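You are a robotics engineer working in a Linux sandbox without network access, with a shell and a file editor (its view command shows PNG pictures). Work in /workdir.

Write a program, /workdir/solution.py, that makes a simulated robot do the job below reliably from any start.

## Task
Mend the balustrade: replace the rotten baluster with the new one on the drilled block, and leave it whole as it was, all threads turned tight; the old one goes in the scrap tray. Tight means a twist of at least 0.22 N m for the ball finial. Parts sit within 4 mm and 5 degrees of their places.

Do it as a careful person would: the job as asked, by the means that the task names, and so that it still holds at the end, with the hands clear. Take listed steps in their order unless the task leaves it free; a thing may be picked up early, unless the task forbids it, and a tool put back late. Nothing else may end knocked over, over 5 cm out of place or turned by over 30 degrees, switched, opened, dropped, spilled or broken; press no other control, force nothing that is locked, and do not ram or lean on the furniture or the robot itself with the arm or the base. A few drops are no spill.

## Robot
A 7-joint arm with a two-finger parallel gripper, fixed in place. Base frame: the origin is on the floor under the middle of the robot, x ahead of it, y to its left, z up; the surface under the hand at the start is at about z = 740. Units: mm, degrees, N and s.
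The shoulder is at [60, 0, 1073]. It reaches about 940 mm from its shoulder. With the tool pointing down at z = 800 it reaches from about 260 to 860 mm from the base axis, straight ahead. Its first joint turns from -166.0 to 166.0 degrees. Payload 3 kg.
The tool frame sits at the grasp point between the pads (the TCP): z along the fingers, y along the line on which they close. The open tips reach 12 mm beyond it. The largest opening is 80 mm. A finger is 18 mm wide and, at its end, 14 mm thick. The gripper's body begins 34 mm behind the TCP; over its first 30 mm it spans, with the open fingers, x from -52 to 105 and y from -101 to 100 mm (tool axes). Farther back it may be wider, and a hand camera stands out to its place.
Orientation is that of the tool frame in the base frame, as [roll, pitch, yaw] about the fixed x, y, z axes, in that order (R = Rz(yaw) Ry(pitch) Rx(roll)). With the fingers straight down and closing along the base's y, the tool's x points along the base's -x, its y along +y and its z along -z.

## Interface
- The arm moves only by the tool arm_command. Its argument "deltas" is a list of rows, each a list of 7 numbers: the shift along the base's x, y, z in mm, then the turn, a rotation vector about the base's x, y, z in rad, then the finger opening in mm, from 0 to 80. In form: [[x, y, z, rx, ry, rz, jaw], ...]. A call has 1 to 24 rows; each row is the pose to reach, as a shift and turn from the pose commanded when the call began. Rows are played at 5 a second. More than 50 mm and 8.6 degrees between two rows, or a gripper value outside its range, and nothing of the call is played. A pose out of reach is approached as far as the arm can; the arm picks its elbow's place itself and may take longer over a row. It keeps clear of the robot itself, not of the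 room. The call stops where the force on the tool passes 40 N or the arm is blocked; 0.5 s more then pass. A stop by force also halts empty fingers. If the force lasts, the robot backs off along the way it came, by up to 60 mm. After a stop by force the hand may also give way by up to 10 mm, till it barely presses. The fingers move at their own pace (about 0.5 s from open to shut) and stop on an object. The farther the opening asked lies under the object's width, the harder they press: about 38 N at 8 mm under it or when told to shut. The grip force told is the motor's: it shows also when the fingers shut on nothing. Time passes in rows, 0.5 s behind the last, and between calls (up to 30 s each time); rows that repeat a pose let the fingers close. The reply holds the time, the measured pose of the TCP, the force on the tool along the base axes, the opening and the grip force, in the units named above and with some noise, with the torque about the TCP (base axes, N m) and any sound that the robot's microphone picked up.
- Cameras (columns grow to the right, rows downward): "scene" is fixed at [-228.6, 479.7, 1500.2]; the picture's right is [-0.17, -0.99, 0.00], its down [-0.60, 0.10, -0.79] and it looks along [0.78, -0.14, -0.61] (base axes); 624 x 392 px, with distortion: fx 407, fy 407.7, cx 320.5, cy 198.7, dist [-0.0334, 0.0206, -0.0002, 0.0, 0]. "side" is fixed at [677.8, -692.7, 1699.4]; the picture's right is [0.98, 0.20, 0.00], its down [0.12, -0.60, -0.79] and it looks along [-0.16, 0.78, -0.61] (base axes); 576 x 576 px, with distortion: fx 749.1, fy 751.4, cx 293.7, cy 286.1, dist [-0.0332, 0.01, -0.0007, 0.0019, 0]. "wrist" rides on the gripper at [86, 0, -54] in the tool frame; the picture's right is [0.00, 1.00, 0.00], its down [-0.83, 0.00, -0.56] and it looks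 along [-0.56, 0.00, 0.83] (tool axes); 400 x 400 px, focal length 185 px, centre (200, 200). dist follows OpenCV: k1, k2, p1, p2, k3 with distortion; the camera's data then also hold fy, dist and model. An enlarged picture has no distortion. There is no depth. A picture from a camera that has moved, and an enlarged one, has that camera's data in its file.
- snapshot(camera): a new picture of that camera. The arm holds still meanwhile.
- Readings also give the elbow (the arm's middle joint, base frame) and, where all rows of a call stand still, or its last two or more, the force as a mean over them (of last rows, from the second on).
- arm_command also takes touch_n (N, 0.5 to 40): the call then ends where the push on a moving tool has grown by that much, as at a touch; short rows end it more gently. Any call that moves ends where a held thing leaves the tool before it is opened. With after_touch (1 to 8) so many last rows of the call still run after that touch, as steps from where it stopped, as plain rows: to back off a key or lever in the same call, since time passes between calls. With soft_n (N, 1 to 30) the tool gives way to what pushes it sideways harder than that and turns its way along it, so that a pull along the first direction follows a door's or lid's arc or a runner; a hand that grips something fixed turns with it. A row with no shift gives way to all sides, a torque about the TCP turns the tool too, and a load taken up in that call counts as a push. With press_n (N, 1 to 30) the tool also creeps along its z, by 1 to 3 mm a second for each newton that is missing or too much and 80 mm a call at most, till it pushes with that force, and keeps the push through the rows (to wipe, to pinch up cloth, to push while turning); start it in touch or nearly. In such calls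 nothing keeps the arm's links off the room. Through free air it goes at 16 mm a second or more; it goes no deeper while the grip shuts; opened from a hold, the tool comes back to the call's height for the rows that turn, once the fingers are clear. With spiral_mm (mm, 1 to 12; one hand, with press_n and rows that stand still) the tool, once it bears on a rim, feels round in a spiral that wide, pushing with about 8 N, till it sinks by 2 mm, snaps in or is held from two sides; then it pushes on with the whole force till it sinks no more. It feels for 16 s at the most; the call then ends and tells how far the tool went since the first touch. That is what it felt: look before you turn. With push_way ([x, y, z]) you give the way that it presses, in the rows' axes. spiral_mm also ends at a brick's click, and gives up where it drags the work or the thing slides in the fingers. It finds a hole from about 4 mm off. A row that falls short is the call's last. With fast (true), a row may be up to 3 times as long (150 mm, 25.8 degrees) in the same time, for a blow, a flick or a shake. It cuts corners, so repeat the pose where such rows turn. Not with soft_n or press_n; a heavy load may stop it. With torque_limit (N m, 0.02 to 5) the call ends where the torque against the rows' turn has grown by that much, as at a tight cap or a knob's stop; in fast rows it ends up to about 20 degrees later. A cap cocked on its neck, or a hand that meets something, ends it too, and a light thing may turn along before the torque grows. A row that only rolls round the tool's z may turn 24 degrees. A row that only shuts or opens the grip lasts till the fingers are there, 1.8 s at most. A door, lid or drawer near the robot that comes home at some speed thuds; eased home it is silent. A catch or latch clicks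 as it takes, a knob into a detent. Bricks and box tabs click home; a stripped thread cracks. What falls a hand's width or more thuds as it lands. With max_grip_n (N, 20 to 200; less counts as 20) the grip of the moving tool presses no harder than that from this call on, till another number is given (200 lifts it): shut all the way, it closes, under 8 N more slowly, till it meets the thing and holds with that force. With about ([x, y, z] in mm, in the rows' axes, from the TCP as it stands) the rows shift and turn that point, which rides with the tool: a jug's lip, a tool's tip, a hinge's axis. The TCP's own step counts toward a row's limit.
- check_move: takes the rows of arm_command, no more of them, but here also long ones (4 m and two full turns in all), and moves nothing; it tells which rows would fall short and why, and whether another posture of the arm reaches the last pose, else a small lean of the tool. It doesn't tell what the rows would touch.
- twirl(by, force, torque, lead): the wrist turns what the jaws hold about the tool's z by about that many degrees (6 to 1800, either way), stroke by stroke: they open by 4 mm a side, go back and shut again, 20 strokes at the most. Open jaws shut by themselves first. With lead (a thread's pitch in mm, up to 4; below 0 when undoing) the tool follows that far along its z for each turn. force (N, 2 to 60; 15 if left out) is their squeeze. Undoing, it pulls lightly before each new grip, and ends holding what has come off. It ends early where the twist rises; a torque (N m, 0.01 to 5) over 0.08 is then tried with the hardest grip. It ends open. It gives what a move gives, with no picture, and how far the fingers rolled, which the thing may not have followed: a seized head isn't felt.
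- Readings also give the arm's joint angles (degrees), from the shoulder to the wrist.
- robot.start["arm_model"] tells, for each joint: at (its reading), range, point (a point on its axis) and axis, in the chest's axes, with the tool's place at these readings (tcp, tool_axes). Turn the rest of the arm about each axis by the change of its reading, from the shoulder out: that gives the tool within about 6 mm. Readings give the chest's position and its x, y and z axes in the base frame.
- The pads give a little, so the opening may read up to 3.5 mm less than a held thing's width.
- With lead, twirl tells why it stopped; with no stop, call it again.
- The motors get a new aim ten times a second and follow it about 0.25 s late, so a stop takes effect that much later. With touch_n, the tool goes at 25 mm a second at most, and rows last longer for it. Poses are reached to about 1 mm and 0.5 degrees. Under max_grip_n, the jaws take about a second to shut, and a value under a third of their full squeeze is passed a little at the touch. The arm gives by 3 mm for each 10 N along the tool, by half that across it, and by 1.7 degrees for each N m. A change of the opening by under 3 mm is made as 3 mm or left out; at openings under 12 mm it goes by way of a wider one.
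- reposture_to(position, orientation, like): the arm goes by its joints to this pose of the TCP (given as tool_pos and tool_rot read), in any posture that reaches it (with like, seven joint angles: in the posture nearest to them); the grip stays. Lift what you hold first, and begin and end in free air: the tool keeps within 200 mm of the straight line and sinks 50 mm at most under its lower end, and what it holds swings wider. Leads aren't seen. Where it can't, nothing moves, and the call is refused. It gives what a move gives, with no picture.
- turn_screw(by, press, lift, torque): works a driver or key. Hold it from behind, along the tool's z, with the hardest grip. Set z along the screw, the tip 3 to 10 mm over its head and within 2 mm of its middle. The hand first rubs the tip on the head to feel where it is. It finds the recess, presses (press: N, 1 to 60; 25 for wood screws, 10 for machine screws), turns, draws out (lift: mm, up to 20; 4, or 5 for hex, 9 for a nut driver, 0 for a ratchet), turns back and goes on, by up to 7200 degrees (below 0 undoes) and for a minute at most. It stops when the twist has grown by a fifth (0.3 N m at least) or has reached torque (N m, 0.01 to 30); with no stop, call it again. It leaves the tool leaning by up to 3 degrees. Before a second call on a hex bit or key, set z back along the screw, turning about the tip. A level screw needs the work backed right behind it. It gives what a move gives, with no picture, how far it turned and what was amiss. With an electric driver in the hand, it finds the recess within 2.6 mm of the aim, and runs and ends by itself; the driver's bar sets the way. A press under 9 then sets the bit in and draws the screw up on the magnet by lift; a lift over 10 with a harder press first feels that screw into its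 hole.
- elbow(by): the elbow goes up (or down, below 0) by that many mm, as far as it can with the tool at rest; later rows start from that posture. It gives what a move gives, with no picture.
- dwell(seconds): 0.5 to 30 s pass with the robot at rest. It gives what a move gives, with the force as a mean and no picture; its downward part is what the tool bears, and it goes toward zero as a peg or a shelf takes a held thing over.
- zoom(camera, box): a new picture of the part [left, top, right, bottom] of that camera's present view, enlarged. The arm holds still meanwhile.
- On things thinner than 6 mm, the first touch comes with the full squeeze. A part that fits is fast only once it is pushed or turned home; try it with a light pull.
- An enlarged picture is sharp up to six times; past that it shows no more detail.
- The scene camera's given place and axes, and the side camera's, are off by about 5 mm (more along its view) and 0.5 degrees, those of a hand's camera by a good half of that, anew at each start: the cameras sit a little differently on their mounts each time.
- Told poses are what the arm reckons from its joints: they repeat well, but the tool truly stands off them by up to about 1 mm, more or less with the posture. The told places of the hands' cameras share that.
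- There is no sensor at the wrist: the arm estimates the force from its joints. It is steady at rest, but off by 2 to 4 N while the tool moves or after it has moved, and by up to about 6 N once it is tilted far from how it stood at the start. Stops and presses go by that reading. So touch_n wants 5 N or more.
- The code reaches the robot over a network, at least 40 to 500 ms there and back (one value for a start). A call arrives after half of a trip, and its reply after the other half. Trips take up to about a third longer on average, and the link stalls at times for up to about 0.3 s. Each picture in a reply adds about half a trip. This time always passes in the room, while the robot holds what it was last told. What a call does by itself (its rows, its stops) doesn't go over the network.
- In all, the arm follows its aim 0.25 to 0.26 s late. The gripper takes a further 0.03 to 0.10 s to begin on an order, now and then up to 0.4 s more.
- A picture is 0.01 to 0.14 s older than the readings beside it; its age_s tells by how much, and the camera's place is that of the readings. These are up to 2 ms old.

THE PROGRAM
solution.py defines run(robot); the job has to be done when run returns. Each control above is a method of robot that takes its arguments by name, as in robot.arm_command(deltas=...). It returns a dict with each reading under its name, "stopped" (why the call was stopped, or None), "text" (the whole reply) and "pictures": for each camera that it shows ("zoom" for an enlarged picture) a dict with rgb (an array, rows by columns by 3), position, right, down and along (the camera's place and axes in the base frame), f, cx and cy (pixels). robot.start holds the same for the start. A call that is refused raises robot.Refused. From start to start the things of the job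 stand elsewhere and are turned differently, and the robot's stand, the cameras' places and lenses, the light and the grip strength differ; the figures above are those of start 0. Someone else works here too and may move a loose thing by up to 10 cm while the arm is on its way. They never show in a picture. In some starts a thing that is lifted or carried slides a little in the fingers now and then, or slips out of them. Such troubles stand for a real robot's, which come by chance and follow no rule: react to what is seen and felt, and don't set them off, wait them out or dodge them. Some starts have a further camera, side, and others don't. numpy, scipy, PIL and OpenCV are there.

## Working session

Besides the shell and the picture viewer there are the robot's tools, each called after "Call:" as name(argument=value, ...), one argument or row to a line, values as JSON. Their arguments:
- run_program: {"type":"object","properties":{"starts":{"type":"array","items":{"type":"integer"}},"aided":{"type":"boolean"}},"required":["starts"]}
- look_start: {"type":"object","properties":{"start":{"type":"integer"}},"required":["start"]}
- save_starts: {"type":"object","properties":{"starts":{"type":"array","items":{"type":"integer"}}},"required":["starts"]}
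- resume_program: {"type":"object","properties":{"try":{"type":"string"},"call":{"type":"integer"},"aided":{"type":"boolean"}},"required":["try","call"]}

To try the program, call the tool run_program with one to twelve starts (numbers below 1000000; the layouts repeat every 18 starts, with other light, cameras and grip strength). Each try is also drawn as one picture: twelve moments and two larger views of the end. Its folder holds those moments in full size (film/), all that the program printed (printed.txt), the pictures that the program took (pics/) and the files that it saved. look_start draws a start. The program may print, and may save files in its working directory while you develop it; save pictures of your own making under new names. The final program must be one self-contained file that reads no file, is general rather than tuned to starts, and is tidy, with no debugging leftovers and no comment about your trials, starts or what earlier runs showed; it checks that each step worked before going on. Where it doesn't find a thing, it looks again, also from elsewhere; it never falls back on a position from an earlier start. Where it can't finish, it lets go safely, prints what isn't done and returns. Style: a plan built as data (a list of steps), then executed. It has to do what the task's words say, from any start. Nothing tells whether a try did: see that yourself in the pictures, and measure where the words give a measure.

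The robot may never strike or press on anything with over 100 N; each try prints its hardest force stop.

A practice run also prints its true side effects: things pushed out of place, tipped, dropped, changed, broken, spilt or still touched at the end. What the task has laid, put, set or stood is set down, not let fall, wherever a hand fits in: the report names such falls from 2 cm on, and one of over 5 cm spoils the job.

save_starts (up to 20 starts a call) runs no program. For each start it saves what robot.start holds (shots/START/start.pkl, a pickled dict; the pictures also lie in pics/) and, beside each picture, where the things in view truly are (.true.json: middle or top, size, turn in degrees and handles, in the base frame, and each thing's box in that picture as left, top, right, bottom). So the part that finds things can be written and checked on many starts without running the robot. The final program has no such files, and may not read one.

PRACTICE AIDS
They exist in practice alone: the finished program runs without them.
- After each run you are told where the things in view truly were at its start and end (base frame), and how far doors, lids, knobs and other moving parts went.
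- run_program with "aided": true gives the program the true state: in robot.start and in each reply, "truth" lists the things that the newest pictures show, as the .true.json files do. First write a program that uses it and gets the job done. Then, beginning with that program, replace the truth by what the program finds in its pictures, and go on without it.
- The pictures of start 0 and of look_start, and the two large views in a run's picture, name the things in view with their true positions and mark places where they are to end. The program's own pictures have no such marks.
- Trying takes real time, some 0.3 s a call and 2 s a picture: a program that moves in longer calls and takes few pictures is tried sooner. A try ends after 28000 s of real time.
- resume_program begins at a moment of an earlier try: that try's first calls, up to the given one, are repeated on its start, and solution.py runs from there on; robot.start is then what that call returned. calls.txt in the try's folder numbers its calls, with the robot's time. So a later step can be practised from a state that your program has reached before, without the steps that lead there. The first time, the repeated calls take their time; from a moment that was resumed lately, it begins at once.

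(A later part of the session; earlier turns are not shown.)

View /workdir/runs/074_start1007/film.png

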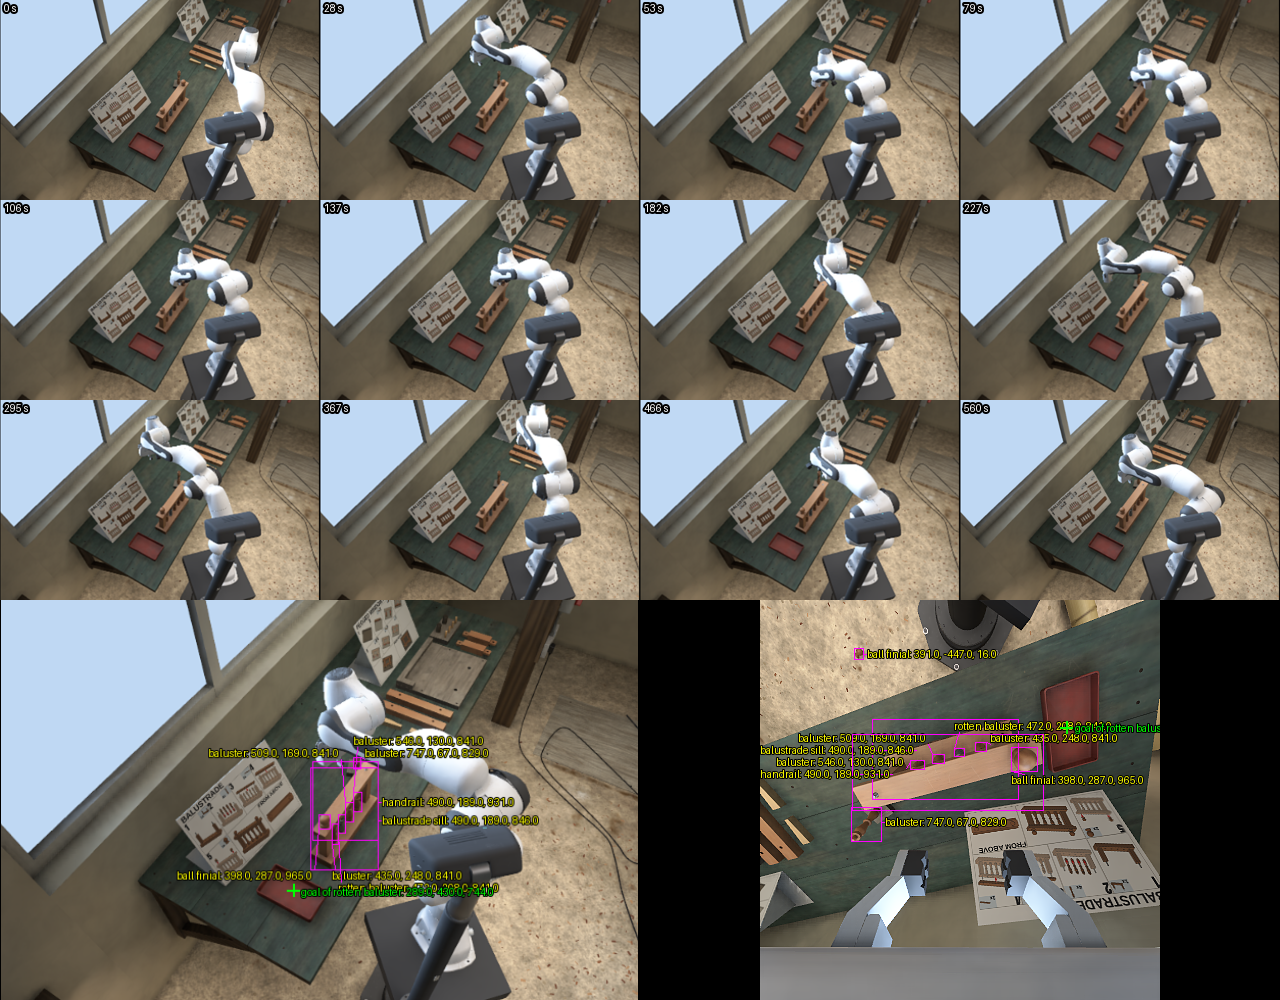

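```bash
cd /workdir && wc -l src/*.py && cat src/90_plan.py
```

```text
   264 src/10_geometry.py
   115 src/20_parts.py
   214 src/30_vision.py
   125 src/40_search.py
   282 src/50_arm.py
   311 src/60_job.py
   541 src/70_skills.py
   226 src/90_plan.py
  2078 total


# ---------------------------------------------------------------- the job

class Job(Threading):
    """The steps of the plan. Each can be taken up again from whatever state a trouble has left."""

    def take_off_finial(self, name):
        finial = self.parts[name]
        if finial.base is self.sill:
            self.unscrew(finial)
        elif finial.origin[2] > BENCH_Z + POST_TOP:     # it has fallen onto the handrail
            self.take(finial, LEANS)
        if finial is self.arm.held:
            self.set_down(finial)

    def take_off_rail(self, name):
        rail = self.parts[name]
        if rail.origin[2] > BENCH_Z + SILL_TOP:
            self.take(rail)
            self.set_down(rail)

    def views_of_balusters(self):
        """More and more pictures of the row of balusters, each from another side."""
        views, facing = [], wrap(self.sill.yaw() + 90 - azimuth(self.sill.origin), 0, 180)
        for twist in (facing, facing / 2 + 20, facing / 2 - 20):
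            behind = self.sill.origin + 60 * heading(azimuth(self.sill.origin) + twist)
            self.look_from_above(behind + 60 * UP, 320, twist)
            self.locate(self.sill)
            views.append(self.eyes.close_up(self.balusters))
            yield views

    def find_rotten(self):
        """The rotten baluster is the one that has lost the colour of wood."""
        for views in self.views_of_balusters():
            shares = [tint_share(views, baluster, self.things, "wood") for baluster in self.balusters]
            if sorted(shares)[1] > min(shares) + 0.3:
                number, new = int(np.argmin(shares)), self.parts["new baluster"]
                rotten = self.parts["rotten baluster"] = self.balusters[number]
                rotten.name, rotten.tint = "rotten baluster", "grey"
                self.balusters[number], new.home = new, rotten.home
                return
        raise Trouble("no baluster looks rotten")

    def lies_in_tray(self, part):
        ends = self.tray.local(part.world([TIP_Z * UP, -TIP_Z * UP]))
        return TRAY.hull.distance(ends).max() < 0

    def scrap(self, name):
        part = self.parts[name]
        fallen_in = part.fallen and self.ease(part, self.obstacles([part])) > 0
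        if part is not self.arm.held and (fallen_in or not self.lies_in_tray(part)):
            self.take(part, [self.lean_for(part.grip_point() + 30 * UP)],
                      lambda pose: self.facing(pose.yaw) - 0.3 * abs(pose.lean))
        if part is self.arm.held:
            self.lay_in_tray(part)
        self.look_from_above(self.tray.origin, 300)
        if not self.confirm([self.eyes.close_up([self.tray])], [part], (20, 20, 2, 0, 0, 15)):
            self.find_anew(part)
        if not self.lies_in_tray(part):
            raise Trouble(f"the {name} does not lie in the tray")
        part.base = self.tray

    def sits(self, part):
        """Whether a baluster or rail is in its place on the sill."""
        ends = np.array([(-100, 0, 0), (100, 0, 0)]) * (not part.kind.round)
        off = np.abs(self.sill.local(part.world(ends)) - ends - part.home).max()
        return part.base is self.sill and off < 3 and not part.fallen

    def stand_in_socket(self, part):
        home, points = self.sill.world(part.home), self.obstacles([part])

        @functools.cache
        def suits_socket(lean):
            poses = [Pose(home + part.kind.grip * UP, yaw, lean).backed(6) for yaw in self.socket_yaws(home)]
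            worth = max(self.worth(pose, points, part.kind.opening) for pose in poses) if abs(lean) < 75 else 0
            return 38 * np.clip(worth / 5, 0, 1)

        for _ in range(4):
            if self.sits(part):
                return
            if part is not self.arm.held:
                self.take(part, [self.lean_for(part.grip_point(), home + 90 * UP)],
                          lambda pose: part.lies() and suits_socket(round(part.upright_lean(pose))))
            if abs(self.arm.pose_for(home, 0).lean) < 75 and not part.is_held_by_middle(self.arm.tool):
                return self.seat(part)
            self.set_down(part)
        raise Trouble(f"the {part.name} cannot be brought upright")

    def put_baluster_in(self, name):
        self.stand_in_socket(self.parts[name])

    def check_balusters(self):
        """Look that each baluster stands in its socket, and put back any that has been knocked askew."""
        for _ in range(4):
            for baluster in sorted(self.balusters, key=lambda part: part is not self.arm.held):
                self.stand_in_socket(baluster)
            askew = self.balusters
            for views in self.views_of_balusters():
                askew = [part for part in askew if not self.confirm(views[-1:], [part], (1, 1, 0.7, 1, 1, 0))]
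                if not askew:
                    return
            for baluster in askew:
                self.find_anew(baluster)
            if all(map(self.sits, askew)):
                return
        raise Trouble("the balusters do not stand in their sockets")

    def put_rail_back(self, name):
        rail = self.parts[name]

        def suits_sill(pose):
            return -Pose.of(self.sill.world(rail.home), yawed(self.sill.yaw() - rail.yaw()) @ pose.axes).strain()

        if self.sits(rail):
            return
        if rail.kind is DRILLED_RAIL:
            self.take_off_rail(name)    # in case it has fallen onto the balusters
            self.check_balusters()
        self.take(rail, bonus=suits_sill)
        self.seat(rail)

    def screw_on(self, name):
        finial = self.parts[name]
        lean, low, high = self.stroke_range(finial)
        if finial.base is not self.sill:
            self.fetch(finial, lean)
        elif finial.slack >= FREE_AFTER:    # it has fallen onto its stud
            self.unscrew(finial)
        if finial is self.arm.held:
            self.start_thread(finial, low, high)
        self.tighten(finial)

    def set_straight(self):
        """Turning the finials nudges the whole balustrade: ease it up by the handrail and back to where it stood."""
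        arm, sill, rail, first = self.arm, self.sill, self.parts["handrail"], self.first_stand
        studs = [(x, 0, 0) for x in STUD_X]
        for _ in range(3):
            self.look_from_above(sill.origin + 130 * UP, 350)
            self.locate(sill)
            if np.linalg.norm((sill.world(studs) - first.world(studs))[:, :2], axis=1).max() < 2.5:
                return
            self.reach_for(rail, lambda: self.grips(rail))
            self.shut_on(rail)
            start, shift, angle = arm.aim, (first.origin - sill.origin) * [1, 1, 0], wrap(first.yaw() - sill.yaw())
            goal = Pose(start.position + shift, start.yaw + angle, start.lean, start.roll)
            for pose in (start.shifted(6 * UP), goal.shifted(6 * UP), goal.shifted(-1.5 * UP)):
                arm.move(pose, step=1.5, angle_step=0.5)
            move_together(self.group(sill), sill.origin, shift, yawed(angle))
            self.release(rail)

    def inspect(self):
        """Look whether each part sits in its place."""
        views = []
        for twist in (-50, 50):
            self.look_from_above(self.sill.origin + 130 * UP, 350, twist)
            self.locate(self.sill)
            views.append(self.eyes.snapshot("wrist"))
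        for name in ("new baluster", "handrail", "first finial", "second finial"):
            if fit(views, [self.parts[name]], self.things, (1, 1, 0.7, *LEVEL, 0.3)) < GOOD_FIT - 0.1:
                raise Trouble(f"the {name} is not seen in its place")

    def recover(self):
        """After a trouble: draw the hand back, and find what has slipped. Only a baluster stays in the hand."""
        arm = self.arm
        if arm.held and arm.held.kind is not BALUSTER:
            self.set_down(arm.held)
        if arm.held:
            arm.set_jaw(arm.jaw, max_grip_n=200)
        elif arm.tool.position[2] < BENCH_Z + TRAVEL_HEIGHT:
            arm.set_jaw(max(arm.jaw, min(80, arm.opening + 18)))
            arm.move(arm.aim.backed(45).within_reach(), step=12)
        if arm.lost:
            self.find_anew(arm.lost)
            arm.lost = None

    def let_go(self):
        if self.arm.held:
            self.set_down(self.arm.held)

    def stand_clear(self):
        self.look_from_above(around_robot(azimuth(self.arm.aim.position), 550), 450)


PLAN = [
    ("find the balustrade", Job.find_balustrade),
    ("look the bench over", Job.survey),
    ("unscrew the first finial", Job.take_off_finial, "first finial"),
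    ("unscrew the second finial", Job.take_off_finial, "second finial"),
    ("lift the handrail off", Job.take_off_rail, "handrail"),
    ("lift the drilled rail off", Job.take_off_rail, "drilled rail"),
    ("find the rotten baluster", Job.find_rotten),
    ("lay the rotten baluster in the tray", Job.scrap, "rotten baluster"),
    ("put the new baluster in", Job.put_baluster_in, "new baluster"),
    ("put the drilled rail back", Job.put_rail_back, "drilled rail"),
    ("put the handrail back", Job.put_rail_back, "handrail"),
    ("screw the second finial tight", Job.screw_on, "second finial"),
    ("screw the first finial tight", Job.screw_on, "first finial"),
    ("set the balustrade straight", Job.set_straight),
    ("check the balustrade", Job.inspect),
    ("stand clear", Job.stand_clear),
]
RETRIES = 3


def attempt(title, *actions):
    """Carry the actions out in turn. Returns whether all went well."""
    try:
        for action in actions:
            action()
    except Exception as trouble:    # whatever it was, the hand still has to let go safely
        print(f"{title}: {trouble}")
        return False
    return True


def run(robot):
    job = Job(robot)
    for number, (title, step, *arguments) in enumerate(PLAN):
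        action = functools.partial(step, job, *arguments)
        if not (attempt(title, action) or any(attempt(title, job.recover, action) for _ in range(RETRIES))):
            attempt("let go", job.let_go)
            attempt("stand clear", job.stand_clear)
            print("Not done: " + "; ".join(entry[0] for entry in PLAN[number:]))
            return
    print("The balustrade is mended.")
```

```bash
cd /workdir && cat src/70_skills.py
```

```text
# ---------------------------------------------------------------- handling the parts

LEANS = (0, 10, 17, 22, 27)
LYING_LEANS = (0, 12, 24, -22, -44)     # the hand just clears the bench at the extremes
RAKE = 65.0                             # how far a part is drawn along the bench in one go


class Handling(Workplace):
    """Taking parts up, setting them down and putting them in their seats."""

    def lean_for(self, *points):
        """The least lean of the tool at which the arm reaches these points."""
        return min(LEANS, key=lambda lean: lean + sum(Pose(p, azimuth(p), lean).strain() for p in points))

    def facing(self, yaw):
        """A small merit for a yaw at which the camera sees the balusters side by side."""
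        return 6 * abs(heading(yaw) @ self.sill.axes[:, 1])

    def grips(self, part, leans=(0,)):
        """The poses in which the fingers can take a part."""
        point = part.grip_point()
        if not part.kind.round:
            return [Pose.of(point, part.axes @ yawed(flip) @ TOOL_DOWN) for flip in (0, 180)]
        if not part.lies():
            return [Pose(point, azimuth(point) + twist, lean) for twist in range(-100, 191, 10) for lean in leans]
        if part.kind is FINIAL:     # by its ball, or end to end
            ways = [(1, 0, side, lean) for side in (0, -30, 30, 180, 150, 210) for lean in LYING_LEANS]
            ways += [(1, -5.5, side, lean) for side in (90, -90) for lean in LYING_LEANS]
        else:                       # near either end, the fingers tipped towards its middle, or at the middle
            ways = [(end, part.kind.grip, side, lean) for end in (1, -1) for side in (0, 180) for lean in LYING_LEANS
                    if lean * heading(side)[0] >= 0]
            ways += [(1, 0, side, lean) for side in (0, 180) for lean in LYING_LEANS]
        poses = [Pose(part.world(end * height * UP), wrap(bearing(-end * part.axes[:, 2]) + side, azimuth(point) + 45),
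                      lean).backed(6.5) for end, height, side, lean in ways]
        body = part.fill(5)         # none of it may reach the gripper's body
        return [pose for pose in poses if ((body - pose.position) @ pose.axes[:, 2]).min() > -32]

    def reach_for(self, part, grips, bonus=lambda pose: 0.0):
        """Bring the open fingers round a part, in the best of the poses that grips() gives for it."""
        arm, self.blocked = self.arm, []

        def nearest(grip):
            return min(grips(), key=grip.apart_from)

        for _ in range(6):
            if not part.base and (part.lies() or not part.kind.round):
                self.rake_out(part)
            if part.is_on_edge():
                raise Trouble(f"the {part.name} does not lie flat")
            points, arm.jaw = self.obstacles([part]), part.opening()
            merit, (grip,) = self.choose([(self.worth(pose, points) + bonus(pose), [pose]) for pose in grips()])
            if merit < -90:
                raise Trouble(f"the {part.name} is out of reach")
            lookout = grip.backed(65) if part.kind.round else grip.shifted(150 * UP + 50 * grip.axes[:, 0])
            self.travel(lookout.within_reach())
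            if self.locate(part):
                continue
            grip = nearest(grip)
            self.hop(grip.backed(42))
            if arm.feel(grip, 8) or arm.leant:
                self.blocked.append(grip)
            elif self.confirm([self.eyes.close_up([part])], [part], (2, 2, 0.5, *LEVEL, 1)):
                if part.kind.round or nearest(grip).apart_from(grip) < 3:   # from here, a rail's ends are not in view
                    return arm.move(nearest(grip))
            arm.move(grip.backed(42), step=12)
        raise Trouble(f"the fingers did not get round the {part.name}")

    def shut_on(self, part):
        self.arm.squeeze(part.kind.width - 9.5)
        if not -3.5 < self.arm.opening - part.kind.width < 3.5 + part.opening() - part.kind.opening:
            raise Trouble(f"the fingers did not get hold of the {part.name}")

    def lift(self, part):
        """Draw the gripped part up and out of its seat, and from the balustrade out to the open side."""
        tool = self.arm.tool
        across = tool.axes[:, 1]
        if part.kind is BALUSTER and part.local(tool.position)[2] < 0:
            part.axes = part.axes @ tipped(180)
        if abs(part.axes[:, 2] @ across) < 0.7:
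            part.origin = part.origin - (part.grip_point() - tool.position) @ across * across
        self.arm.pick_up(part)
        base, part.base = part.base, None
        if base and not part.kind.round and part.tilt() > 1:
            self.level(part)
        if not self.arm.pull(14 + (part.kind.depth if base else 0)):
            self.give_up(part, "does not come away")
        front = self.sill.axes[:, 1] * np.sign(self.sill.local(SHOULDER)[1])
        aside = self.arm.aim.shifted(90 * front + 15 * UP).within_reach()
        if base is self.sill and self.gaps(aside, self.obstacles([])).min() > 25:
            self.hop(aside)

    def level(self, rail):
        """Raise the low end of a held rail that is cocked on the studs."""
        aim, rotation = self.arm.aim, swing(rail.axes[:, 2], UP)
        pivot = max(rail.world([(x, 0, 0) for x in STUD_X]), key=lambda end: end[2])
        self.arm.feel(Pose.of(pivot + rotation @ (aim.position - pivot), rotation @ aim.axes, aim.yaw), 20)

    def give_up(self, part, why):
        """Let go of a part that is stuck; how it sits then has to be found out."""
        self.arm.lost = part
        self.release(part)
        raise Trouble(f"the {part.name} {why}")

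    def ease(self, part, points):
        """How well the fingers can take a part as it lies; a rail on its edge they cannot."""
        if part.is_on_edge():
            return -math.inf
        return min(15, max(self.worth(pose, points, part.opening()) for pose in self.grips(part)))

    def rakes(self, part, way, points):
        """Poses with the shut fingertips behind or on a lying part, to draw it along way; each with its merit."""
        body = part.fill(5)
        run = (body - part.origin) @ part.long_axis()
        for offset in (0, -0.3, 0.3, -0.6, 0.6):
            section = body[np.abs(run - offset * run.max()) < 15]
            middle = section.mean(0)
            back = middle * [1, 1, 0] + ((section - middle) @ way).min() * way
            height = max(self.sill.origin[2] + 19, section[:, 2].max() - 5)
            for behind, side, lean in itertools.product((18, 9, 0, -9), (0, 180), LYING_LEANS):
                if lean * heading(side)[0] <= 0:
                    point = back - behind * way + height * UP
                    pose = Pose(point, wrap(bearing(way) + side, azimuth(point) + 45), lean)
                    end = pose.shifted(RAKE * way)
                    worth = min(8, self.worth(pose, points, 0), self.worth(end, points, 0))
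                    yield worth + 0.4 * behind - 10 * abs(offset) - 0.1 * abs(lean), [pose, end]

    def rake_out(self, part):
        """Draw a hemmed-in part to where it can be gripped; that also tips a rail over which stands on its edge."""
        arm = self.arm
        for _ in range(4):
            points, options = self.obstacles([part]), []
            ease = self.ease(part, points)
            for side in (-1, 1) if ease < -25 else ():
                way, there = side * unit(np.cross(UP, part.long_axis())), copy.copy(part)
                there.put(part.origin + RAKE * way, part.axes)
                if not part.kind.round:
                    there.put(there.origin * [1, 1, 0] + (BENCH_Z + part.kind.height()) * UP, yawed(part.yaw()))
                later, room = self.ease(there, points), there.kind.hull.distance(there.local(points)).min()
                if later > ease + 5 and self.bench.inland[self.bench.cells(there.origin)] > 50:
                    options += [(merit + 0.3 * later + min(room, 0), poses)
                                for merit, poses in self.rakes(part, way, points) if merit > -25]
            if not options:
                return
            start, end = self.choose(options)[1]
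            arm.jaw = 0
            self.travel(start.shifted(45 * UP))
            arm.feel(start, 6)
            arm.feel(end.at_height(max(end.position[2], arm.aim.position[2] - 3)), 16)
            arm.move(arm.aim.shifted(45 * UP))
            arm.jaw = 80
            self.find_anew(part)

    def take(self, part, leans=(0,), bonus=lambda pose: 0.0):
        self.reach_for(part, lambda: self.grips(part, leans), bonus)
        self.shut_on(part)
        self.lift(part)

    def check_hold(self):
        """Look how the held part lies in the fingers now: it may have slid down or swung."""
        part = self.arm.held
        if fit_held(self.eyes.close_up([part]), part, self.things, self.arm.tool.axes) < GOOD_FIT:
            raise Trouble(f"the {part.name} does not lie in the fingers as it should")
        self.arm.take_hold(part)

    def release(self, part):
        self.arm.let_go(part.opening())
        self.arm.move(self.arm.aim.backed(45), step=12)

    def resting_pose(self, part, place, yaw):
        """The pose that has the held part on place: upright, or nearly, if the hand has room for that; else lying."""
        upright = self.arm.pose_for(place, yaw)
        tilt = np.clip(upright.lean, -56, 30) - upright.lean
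        if abs(upright.lean) > 40 if part.kind is BALUSTER else abs(tilt) > 20 or abs(upright.roll) > 12:
            return self.arm.pose_lying(place, yaw)
        return self.arm.pose_for(place + part.kind.height(tilt) * UP, yaw, tilt)

    def free_places(self, part, reserved, twists):
        """Free places on the bench for a part, as merit, place and the tool's yaw; the roomy ones come first."""
        bench, hull, others = self.bench, part.kind.hull, self.besides([part])
        room = np.minimum(bench.room, bench.distance_to(others + reserved))
        tall = [thing for thing in others if thing.fill(999)[:, 2].max() > BENCH_Z + 100]
        elbow_room = np.minimum(bench.distance_to(tall), bench.distance_from(bench.height >= 100) + 60)
        places = bench.grid[::2, ::2][room[::2, ::2] > 30]
        places = places[np.abs(np.linalg.norm((places - SHOULDER)[:, :2], axis=1) - 560) < 190]
        sides = np.array([azimuth(place) for place in places])
        inland = part.kind.round * np.minimum(bench.inland[bench.cells(places)], 260)      # round parts may roll
        length = {FINIAL: 0.0, BALUSTER: TIP_Z}.get(part.kind, hull.high[0] - hull.high[1] / 2)
        spine, options = np.linspace(-length, length, 23)[:, None, None], []
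        for twist in twists:
            ways = np.array([heading(side + twist) for side in sides]).reshape(-1, 3)
            margins = room[bench.cells(places + spine * ways)].min(0) - hull.high[1]
            merits = (np.minimum(margins, 50) + 0.25 * np.minimum(elbow_room[bench.cells(places)], 210)
                      + 0.25 * inland - 0.02 * np.linalg.norm(places - self.sill.origin, axis=1))
            options += [(merits[k], places[k], sides[k] + twist) for k in np.flatnonzero(margins > 12)]
        if not options:
            raise Trouble(f"there is no room on the bench for the {part.name}")
        spread = np.random.default_rng(0).uniform(0, 12, len(options))
        return [options[k] for k in np.argsort([-option[0] for option in options] - spread)[:300]]

    def spot_for_rail(self, rail, reserved):
        """A stand-in for a rail at the place on the bench that would suit it best."""
        points, best = self.obstacles([rail]), (-math.inf, None)
        for merit, place, yaw in self.free_places(rail, reserved, range(-90, 181, 10)):
            spot = rail.at(place + rail.kind.height() * UP, yawed(yaw))
            pose = Pose(spot.origin + rail.kind.grip * UP, yaw)
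            if merit + 40 - pose.strain() > best[0]:
                best = max(best, (merit + self.worth(pose, points, rail.kind.opening), spot), key=lambda b: b[0])
        return best[1]

    def parking(self, part, shunned):
        """Where to put the held part, and the tool's yaw there. That leaves room for the rails still to come off."""
        arm, points, reserved, options = self.arm, self.obstacles([]), list(shunned), []
        for rail in self.things:
            if rail.base is self.sill and not rail.kind.round and self.parts["new baluster"].base is not self.sill:
                reserved.append(self.spot_for_rail(rail, reserved))
        outward = 5 < arm.pose_for(part.origin, 0).lean < 28
        twists = range(-40, 41, 20) if outward else range(-90, 181, 30 if part.kind.round else 10)
        for merit, place, yaw in self.free_places(part, reserved, twists):
            pose = self.resting_pose(part, place, yaw)
            if options and merit + 40 - pose.strain() < max(option[0] for option in options) - 5:
                continue
            worth, there = self.worth(pose, points, part.opening()), copy.copy(part)
            there.put(*arm.carried(pose))
            if there.tilt() > 45:
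                regrips = [self.worth(grip, points) for grip in self.grips(there) if there.is_righted_by(grip)]
                worth = min(worth, max(regrips, default=-100))
            options.append((merit + min(worth, 3 * worth), [pose], place, yaw))
        return self.choose(options)[2:]

    def set_down(self, part):
        """Put the held part on a free place on the bench."""
        arm, shunned = self.arm, []
        for leeway in (3.5, 3.5, 18):
            place, yaw = self.parking(part, shunned)
            self.travel(self.resting_pose(part, place, yaw).shifted(55 * UP))
            self.check_hold()
            pose = self.resting_pose(part, place, yaw)
            arm.move(pose.shifted(50 * UP))
            arm.feel(pose.shifted(-2 * UP), 6)
            fingertips = arm_bodies(arm.tool, arm.opening)[0].fill(999)[:, 2].min()
            if arm.tool.position[2] < pose.position[2] + leeway or fingertips < BENCH_Z + 2:
                part.put(*arm.carried(arm.tool.at_height(pose.position[2])))
                if not part.lies():
                    part.axes = swing(part.axes[:, 2], UP) @ part.axes
                return self.release(part)
            shunned.append(part.at(*part.pose()))
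            arm.move(arm.aim.shifted(50 * UP))
        raise Trouble(f"the {part.name} could not be set down")

    def sight_guides(self, part, lookout):
        """From lookout(), find exactly where the studs or the socket for the held part are."""
        for _ in range(4):
            self.travel(lookout().within_reach())
            if self.locate(self.sill):
                continue
            guides = Body("guides", part.guides(), *self.sill.pose(), tint="grey")
            spread = (1.5, 1.5, 0.2, 0, 0, 0 if part.kind.round else 0.5)
            if fit([self.eyes.close_up([guides])], [guides], self.things, spread) > GOOD_FIT - 0.15:
                move_together(self.group(self.sill), self.sill.origin, guides.origin - self.sill.origin,
                              guides.axes @ self.sill.axes.T)
            return
        raise Trouble("the balustrade does not stay in its place")

    def hover(self, origin, yaw):
        """Bring the held part exactly to origin."""
        self.hop(self.arm.pose_for(origin, yaw))
        self.check_hold()
        pose = self.arm.pose_for(origin, yaw)
        self.arm.move(pose, angle_step=4)
        error = (pose.position - self.arm.tool.position) * [1, 1, 0]
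        if np.linalg.norm(error) > 0.4:
            self.arm.move(pose.shifted(error))

    def seat_yaw(self, part):
        """The tool's yaw for putting the held baluster or rail in its place."""
        arm, home = self.arm, self.sill.world(part.home)
        if part.kind.round:
            points = self.obstacles([])
            poses = [arm.pose_for(home, yaw) for yaw in self.socket_yaws(home)]
            return self.choose([(self.facing(pose.yaw) + self.worth(pose, points, part.kind.opening),
                                 [pose.shifted(40 * UP), pose]) for pose in poses])[1][0].yaw
        yaw = arm.tool.yaw + self.sill.yaw() - part.yaw()
        yaws = [wrap(yaw + flip, azimuth(home) + 45) for flip in (0, 180)]
        return yaws[0] if arm.pose_for(home, yaws[0]).strain() <= arm.pose_for(home, yaws[1]).strain() + 20 else yaws[1]

    def socket_yaws(self, home):
        return wrap(self.sill.yaw() + np.arange(0, 360, 10), azimuth(home) + 45)

    def enter(self, part, rim):
        """Lower the held part 6 mm past the height where it meets its guides. Returns whether it took them all."""
        arm = self.arm
        goal = arm.aim.shifted((rim - 6 - part.origin[2]) * UP)
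        poses = arm.aim.line_to(goal.shifted(7 * UP), 3.0)
        for k in range(1, 19):
            sway = 0.0 if part.kind.round else 1.3 * min(1, (18 - k) / 3)
            poses.append(Pose(goal.position + sway * heading(60 * k) + 7 * (1 - k / 18) * UP,
                              goal.yaw + 0.3 * sway * math.sin(k / 2), goal.lean, goal.roll))
        arm.play(poses, touch_n=12)
        self.check_hold()
        ends = part.world([(0, 0, 0)] if part.kind.round else [(x, 0, 0) for x in STUD_X])
        return ends[:, 2].max() < rim - 2.7

    def seat(self, part):
        """Lower the held baluster or rail into its place on the sill, and let go of it."""
        arm, depth = self.arm, part.kind.depth

        def lookout():
            pose = arm.pose_for(self.sill.world(part.home) + (depth + 25) * UP, self.seat_yaw(part))
            if part.kind.round:
                return pose
            crosswise = pose.yaw + (90 if pose.yaw < azimuth(pose.position) + 45 else -90)
            return Pose(pose.position + 70 * UP + 40 * heading(crosswise), crosswise)

        for offset in (0, 0, 1.5, -1.5):
            self.sight_guides(part, lookout)
            home = self.sill.world(part.home + [offset, 0, 0])
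            self.hover(home + (depth + 7) * UP, arm.aim.yaw if part.kind.round else self.seat_yaw(part))
            start = arm.aim
            if self.enter(part, home[2] + depth):
                arm.feel(start.shifted(-(depth + 8.5) * UP), 8)
                if part.origin[2] < home[2] + 3.5:
                    part.set_on(self.sill, part.home)
                    return self.release(part)
            if not arm.pull(start.position[2] - arm.aim.position[2]):
                self.give_up(part, "is stuck")
        raise Trouble(f"the {part.name} did not go into its place")

    def laying_path(self, part, way, slope):
        """Poses that set the held baluster's foot down at one end of the tray and lower its head to the other."""
        along = way * self.tray.axes[:, 1]
        yaw = wrap(bearing(along * np.sign(slope)), azimuth(self.tray.origin) + 45)
        if slope == 90:
            return [self.arm.pose_lying(self.tray.world((0, 0, TRAY_FLOOR + z)), yaw) for z in (12, 6, 2, -1)]
        foot = self.tray.world((0, 0, TRAY_FLOOR + 2)) + 76 * along
        tip = (part.world(-TIP_Z * UP) - self.arm.tool.position) @ self.arm.tool.axes
        length, lean = math.hypot(tip[0], tip[2]), slope - math.degrees(math.atan2(-tip[0], tip[2]))
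        rises = np.linspace(math.radians(90 - abs(slope)), math.asin(29 / length), 12)
        return [Pose(foot + length * (math.sin(rise) * UP - math.cos(rise) * along), yaw, lean)
                for rise, lean in zip(rises, np.linspace(lean, math.copysign(24, slope), 12))]

    def lay_in_tray(self, part):
        """Lay the held baluster down in the tray; in a light grip it swivels as its foot touches."""
        arm = self.arm
        self.look_from_above(self.tray.origin, 440)
        self.locate(self.tray)
        self.check_hold()
        for _ in range(4):
            points, options = self.obstacles([self.tray]), []
            crosswise = abs(arm.pose_for(part.origin, 0).lean) > 45
            for way, slope in itertools.product((1, -1), (90,) if crosswise else (-40, 40, -30, 30)):
                path = self.laying_path(part, way, slope)
                options.append((min(self.worth(pose, points) for pose in path[::-3]), path, way, slope))
            _, path, way, slope = self.choose(options)
            self.travel(path[0].shifted(45 * UP))
            if not self.locate(self.tray):
                break
        self.check_hold()
        path = self.laying_path(part, way, slope)
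        arm.feel(path[0].shifted(6 * UP), 10)
        arm.set_jaw(arm.jaw, max_grip_n=20)
        arm.play(path, touch_n=14)
        if arm.tool.position[2] > path[-1].position[2] + 12:
            raise Trouble(f"the {part.name} did not go down into the tray")
        part.put(self.tray.world((0, 0, TRAY_FLOOR + 13)), swing(UP, -way * self.tray.axes[:, 1]))
        self.release(part)


# ---------------------------------------------------------------- the threads

FREE_AFTER = 360 * THREAD_DEPTH / THREAD_PITCH      # degrees of turn from tight to free
NEARLY_HOME = 45.0                                  # degrees before tight, from where the turning is slow
TIGHT = 0.22                                        # N m


class Threading(Handling):
    """Turning the finials off and on, stroke by stroke, about the upright through the ball."""

    def stroke_range(self, finial):
        """The tool's lean, and the least and greatest yaw of a stroke, at the finial's stud."""
        ball = self.sill.world(finial.home)
        points, side, choices = self.obstacles(self.group(self.sill)), azimuth(ball), []
        for lean in LEANS:
            yaws = side + (np.arange(-80, 81, 5) if lean else np.arange(-100, 191, 5))
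            poses = [Pose(ball + 10 * UP, yaw, lean) for yaw in yaws]
            runs, _ = ndimage.label([pose.stretch() <= MAX_STRETCH and self.gaps(pose, points)[:4].min() > 0
                                     for pose in poses])
            if runs.any():
                run = yaws[runs == 1 + np.argmax(np.bincount(runs)[1:])]
                choices.append((min(np.ptp(run), 120 if lean else 300) - lean, lean, run[0], run[-1]))
        if not choices or max(choices)[3] - max(choices)[2] < 30:
            raise Trouble(f"the {finial.name} is out of reach")
        return max(choices)[1:]

    def thread_height(self, finial):
        """Where the ball of a finial on its stud is, going by how far it is undone."""
        return self.sill.world(finial.home)[2] + THREAD_PITCH * np.clip(finial.slack, 0, FREE_AFTER) / 360

    def grip_ball(self, finial, yaw, lean):
        def grips():
            if finial.base is not self.sill:
                raise Trouble(f"the {finial.name} has come off its stud")
            return [Pose(finial.origin * [1, 1, 0] + self.thread_height(finial) * UP, yaw, lean)]

        self.reach_for(finial, grips)

    def stroke(self, finial, yaw, step=22.0, press=0.0, **options):
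        """Turn the tool to this yaw about the finial's axis; shut fingers take the finial along its thread.

        With press, the tool aims that many mm too low, and so holds the balustrade down.
        """
        arm = self.arm
        start, slack, shut = arm.aim, finial.slack, arm.jaw < finial.kind.width
        finial.slack = slack + shut * (yaw - start.yaw)
        goal = Pose(finial.origin * [1, 1, 0] + (self.thread_height(finial) - press) * UP, yaw, start.lean)
        stopped = arm.play(start.line_to(goal, 5.0, min(step, 8.4 if abs(goal.lean) > 0.5 else 22)), **options)
        finial.slack = slack + shut * (arm.aim.yaw - start.yaw)
        finial.origin = finial.origin * [1, 1, 0] + self.thread_height(finial) * UP
        return stopped

    def comes_away(self):
        """Pull lightly on the gripped finial: does it follow?"""
        arm = self.arm
        start = arm.aim.at_height(arm.tool.position[2])
        arm.move(start.shifted(3 * UP))
        follows = arm.tool.position[2] > start.position[2] + 1.4 and arm.force[2] > -8
        arm.move(start)
        return follows

    def inch(self, finial, way, offset=0.0):
        """One grip of small steps, undoing (way 1) or tightening (-1); bearing down keeps the balustrade in place.

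        Returns the twist that the fingers held at the end, and whether the balustrade has turned along all the same.
        """
        arm = self.arm
        lean, low, high = self.stroke_range(finial)
        self.grip_ball(finial, (low + high) / 2 - 16 * way + offset, lean)
        idle, stood, twists = arm.twist, self.sill.yaw(), []
        self.shut_on(finial)
        while len(twists) < 8 and sum(twists[-3:]) < 1.5:
            self.stroke(finial, arm.aim.yaw + 4 * way, step=2, press=2.5)
            twists.append(way * (idle - arm.twist))
        self.stroke(finial, arm.aim.yaw)
        loaded = arm.twist
        arm.set_jaw(finial.kind.opening)    # the reading's own error stays the same while the arm is at rest
        twist = way * (arm.twist - loaded)
        self.release(finial)
        self.locate(finial)
        return twist, way * wrap(self.sill.yaw() - stood) > 3

    def loosen(self, finial):
        """Undo a finial slowly, grip by grip, till it turns freely. A quick turn could take the balustrade along."""
        for number in range(15):
            twist, dragged = self.inch(finial, 1, 7 * (number % 4) - 10)
            if twist < TIGHT and not dragged:
                return
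            finial.slack = 0.0
        raise Trouble(f"the {finial.name} does not come loose")

    def unscrew(self, finial):
        """Turn a finial off its stud and lift it."""
        arm = self.arm
        if finial.slack < 30:
            self.loosen(finial)
        lean, low, high = self.stroke_range(finial)
        self.grip_ball(finial, low, lean)
        while finial.slack < 2.5 * FREE_AFTER:
            self.shut_on(finial)
            if self.stroke(finial, high):
                raise Trouble(f"the {finial.name} does not turn")
            if finial.slack > FREE_AFTER + 200 and self.comes_away():
                finial.slack = FREE_AFTER
                return self.lift(finial)
            arm.set_jaw(finial.kind.opening)
            self.stroke(finial, low)
        raise Trouble(f"the {finial.name} does not come off")

    def stand_up(self, finial):
        """Bring a lying finial onto its foot. If it lies awkwardly for that, it is laid out in a free place first."""
        for _ in range(4):
            if not finial.lies():
                return
            self.take(finial, bonus=lambda grip: 38.0 * finial.is_righted_by(grip))
            self.set_down(finial)
            self.find_anew(finial)
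        raise Trouble(f"the {finial.name} does not stand")

    def fetch(self, finial, lean):
        """Take a finial up at the lean that its stud needs. One that is hemmed in goes to a freer place first."""
        for leans in (LEANS, LEANS, [lean]):
            self.stand_up(finial)
            self.take(finial, leans, lambda pose: 30.0 * (pose.lean == lean))
            if abs(self.arm.pose_for(finial.origin, 0).lean - lean) < 3 or len(leans) == 1:
                return
            self.set_down(finial)

    def start_thread(self, finial, low, high):
        """Set the held finial on its stud and give it a first stroke. If it misses, try a little nearer or farther."""
        arm = self.arm
        for offset in (0, 1.3, -1.3, 0):
            self.sight_guides(finial, lambda: arm.pose_for(self.sill.world(finial.home) + 35 * UP, high))
            top = self.sill.world(finial.home) + THREAD_DEPTH * UP + offset * heading(high)
            self.hover(top + 8 * UP, high)
            arm.feel(arm.aim.shifted(-9.5 * UP), 8)
            if finial.origin[2] < top[2] + 3:
                ball = top - 1.5 * UP
                count = math.ceil((high - low) / 8)
                arm.play([arm.pose_for(ball - THREAD_PITCH * (high - yaw) / 360 * UP, yaw)
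                          for yaw in np.linspace(high, low, count + 1)])
                if not self.comes_away():
                    arm.let_go(finial.kind.opening)
                    finial.slack = FREE_AFTER - (high - low)
                    finial.set_on(self.sill, finial.home + THREAD_PITCH * finial.slack / 360 * UP)
                    return
            arm.move(arm.aim.shifted(20 * UP))
        raise Trouble(f"the {finial.name} does not take the thread")

    def spin_down(self, finial):
        """Turn a finial down its thread in quick strokes, till it is nearly home or the twist rises."""
        lean, low, high = self.stroke_range(finial)
        self.grip_ball(finial, high, lean)
        while True:
            self.shut_on(finial)
            stopped = self.stroke(finial, max(low, high - finial.slack + NEARLY_HOME - 5), torque_limit=0.3)
            if stopped or finial.slack < NEARLY_HOME:
                return self.release(finial)
            self.arm.set_jaw(finial.kind.opening)
            self.stroke(finial, high)

    def tighten(self, finial):
        """Turn a finial that sits on its thread home. Turning the whole balustrade takes more than a tight one asks."""
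        for _ in range(30):
            if finial.slack > NEARLY_HOME:
                self.spin_down(finial)
            twist, dragged = self.inch(finial, -1)
            if twist > TIGHT + 0.1 or dragged:
                print(f"The {finial.name} is tight; it held {twist:.2f} N m.")
                finial.slack = 0.0
                return finial.set_on(self.sill, finial.home)
        raise Trouble(f"the {finial.name} does not get tight")
```

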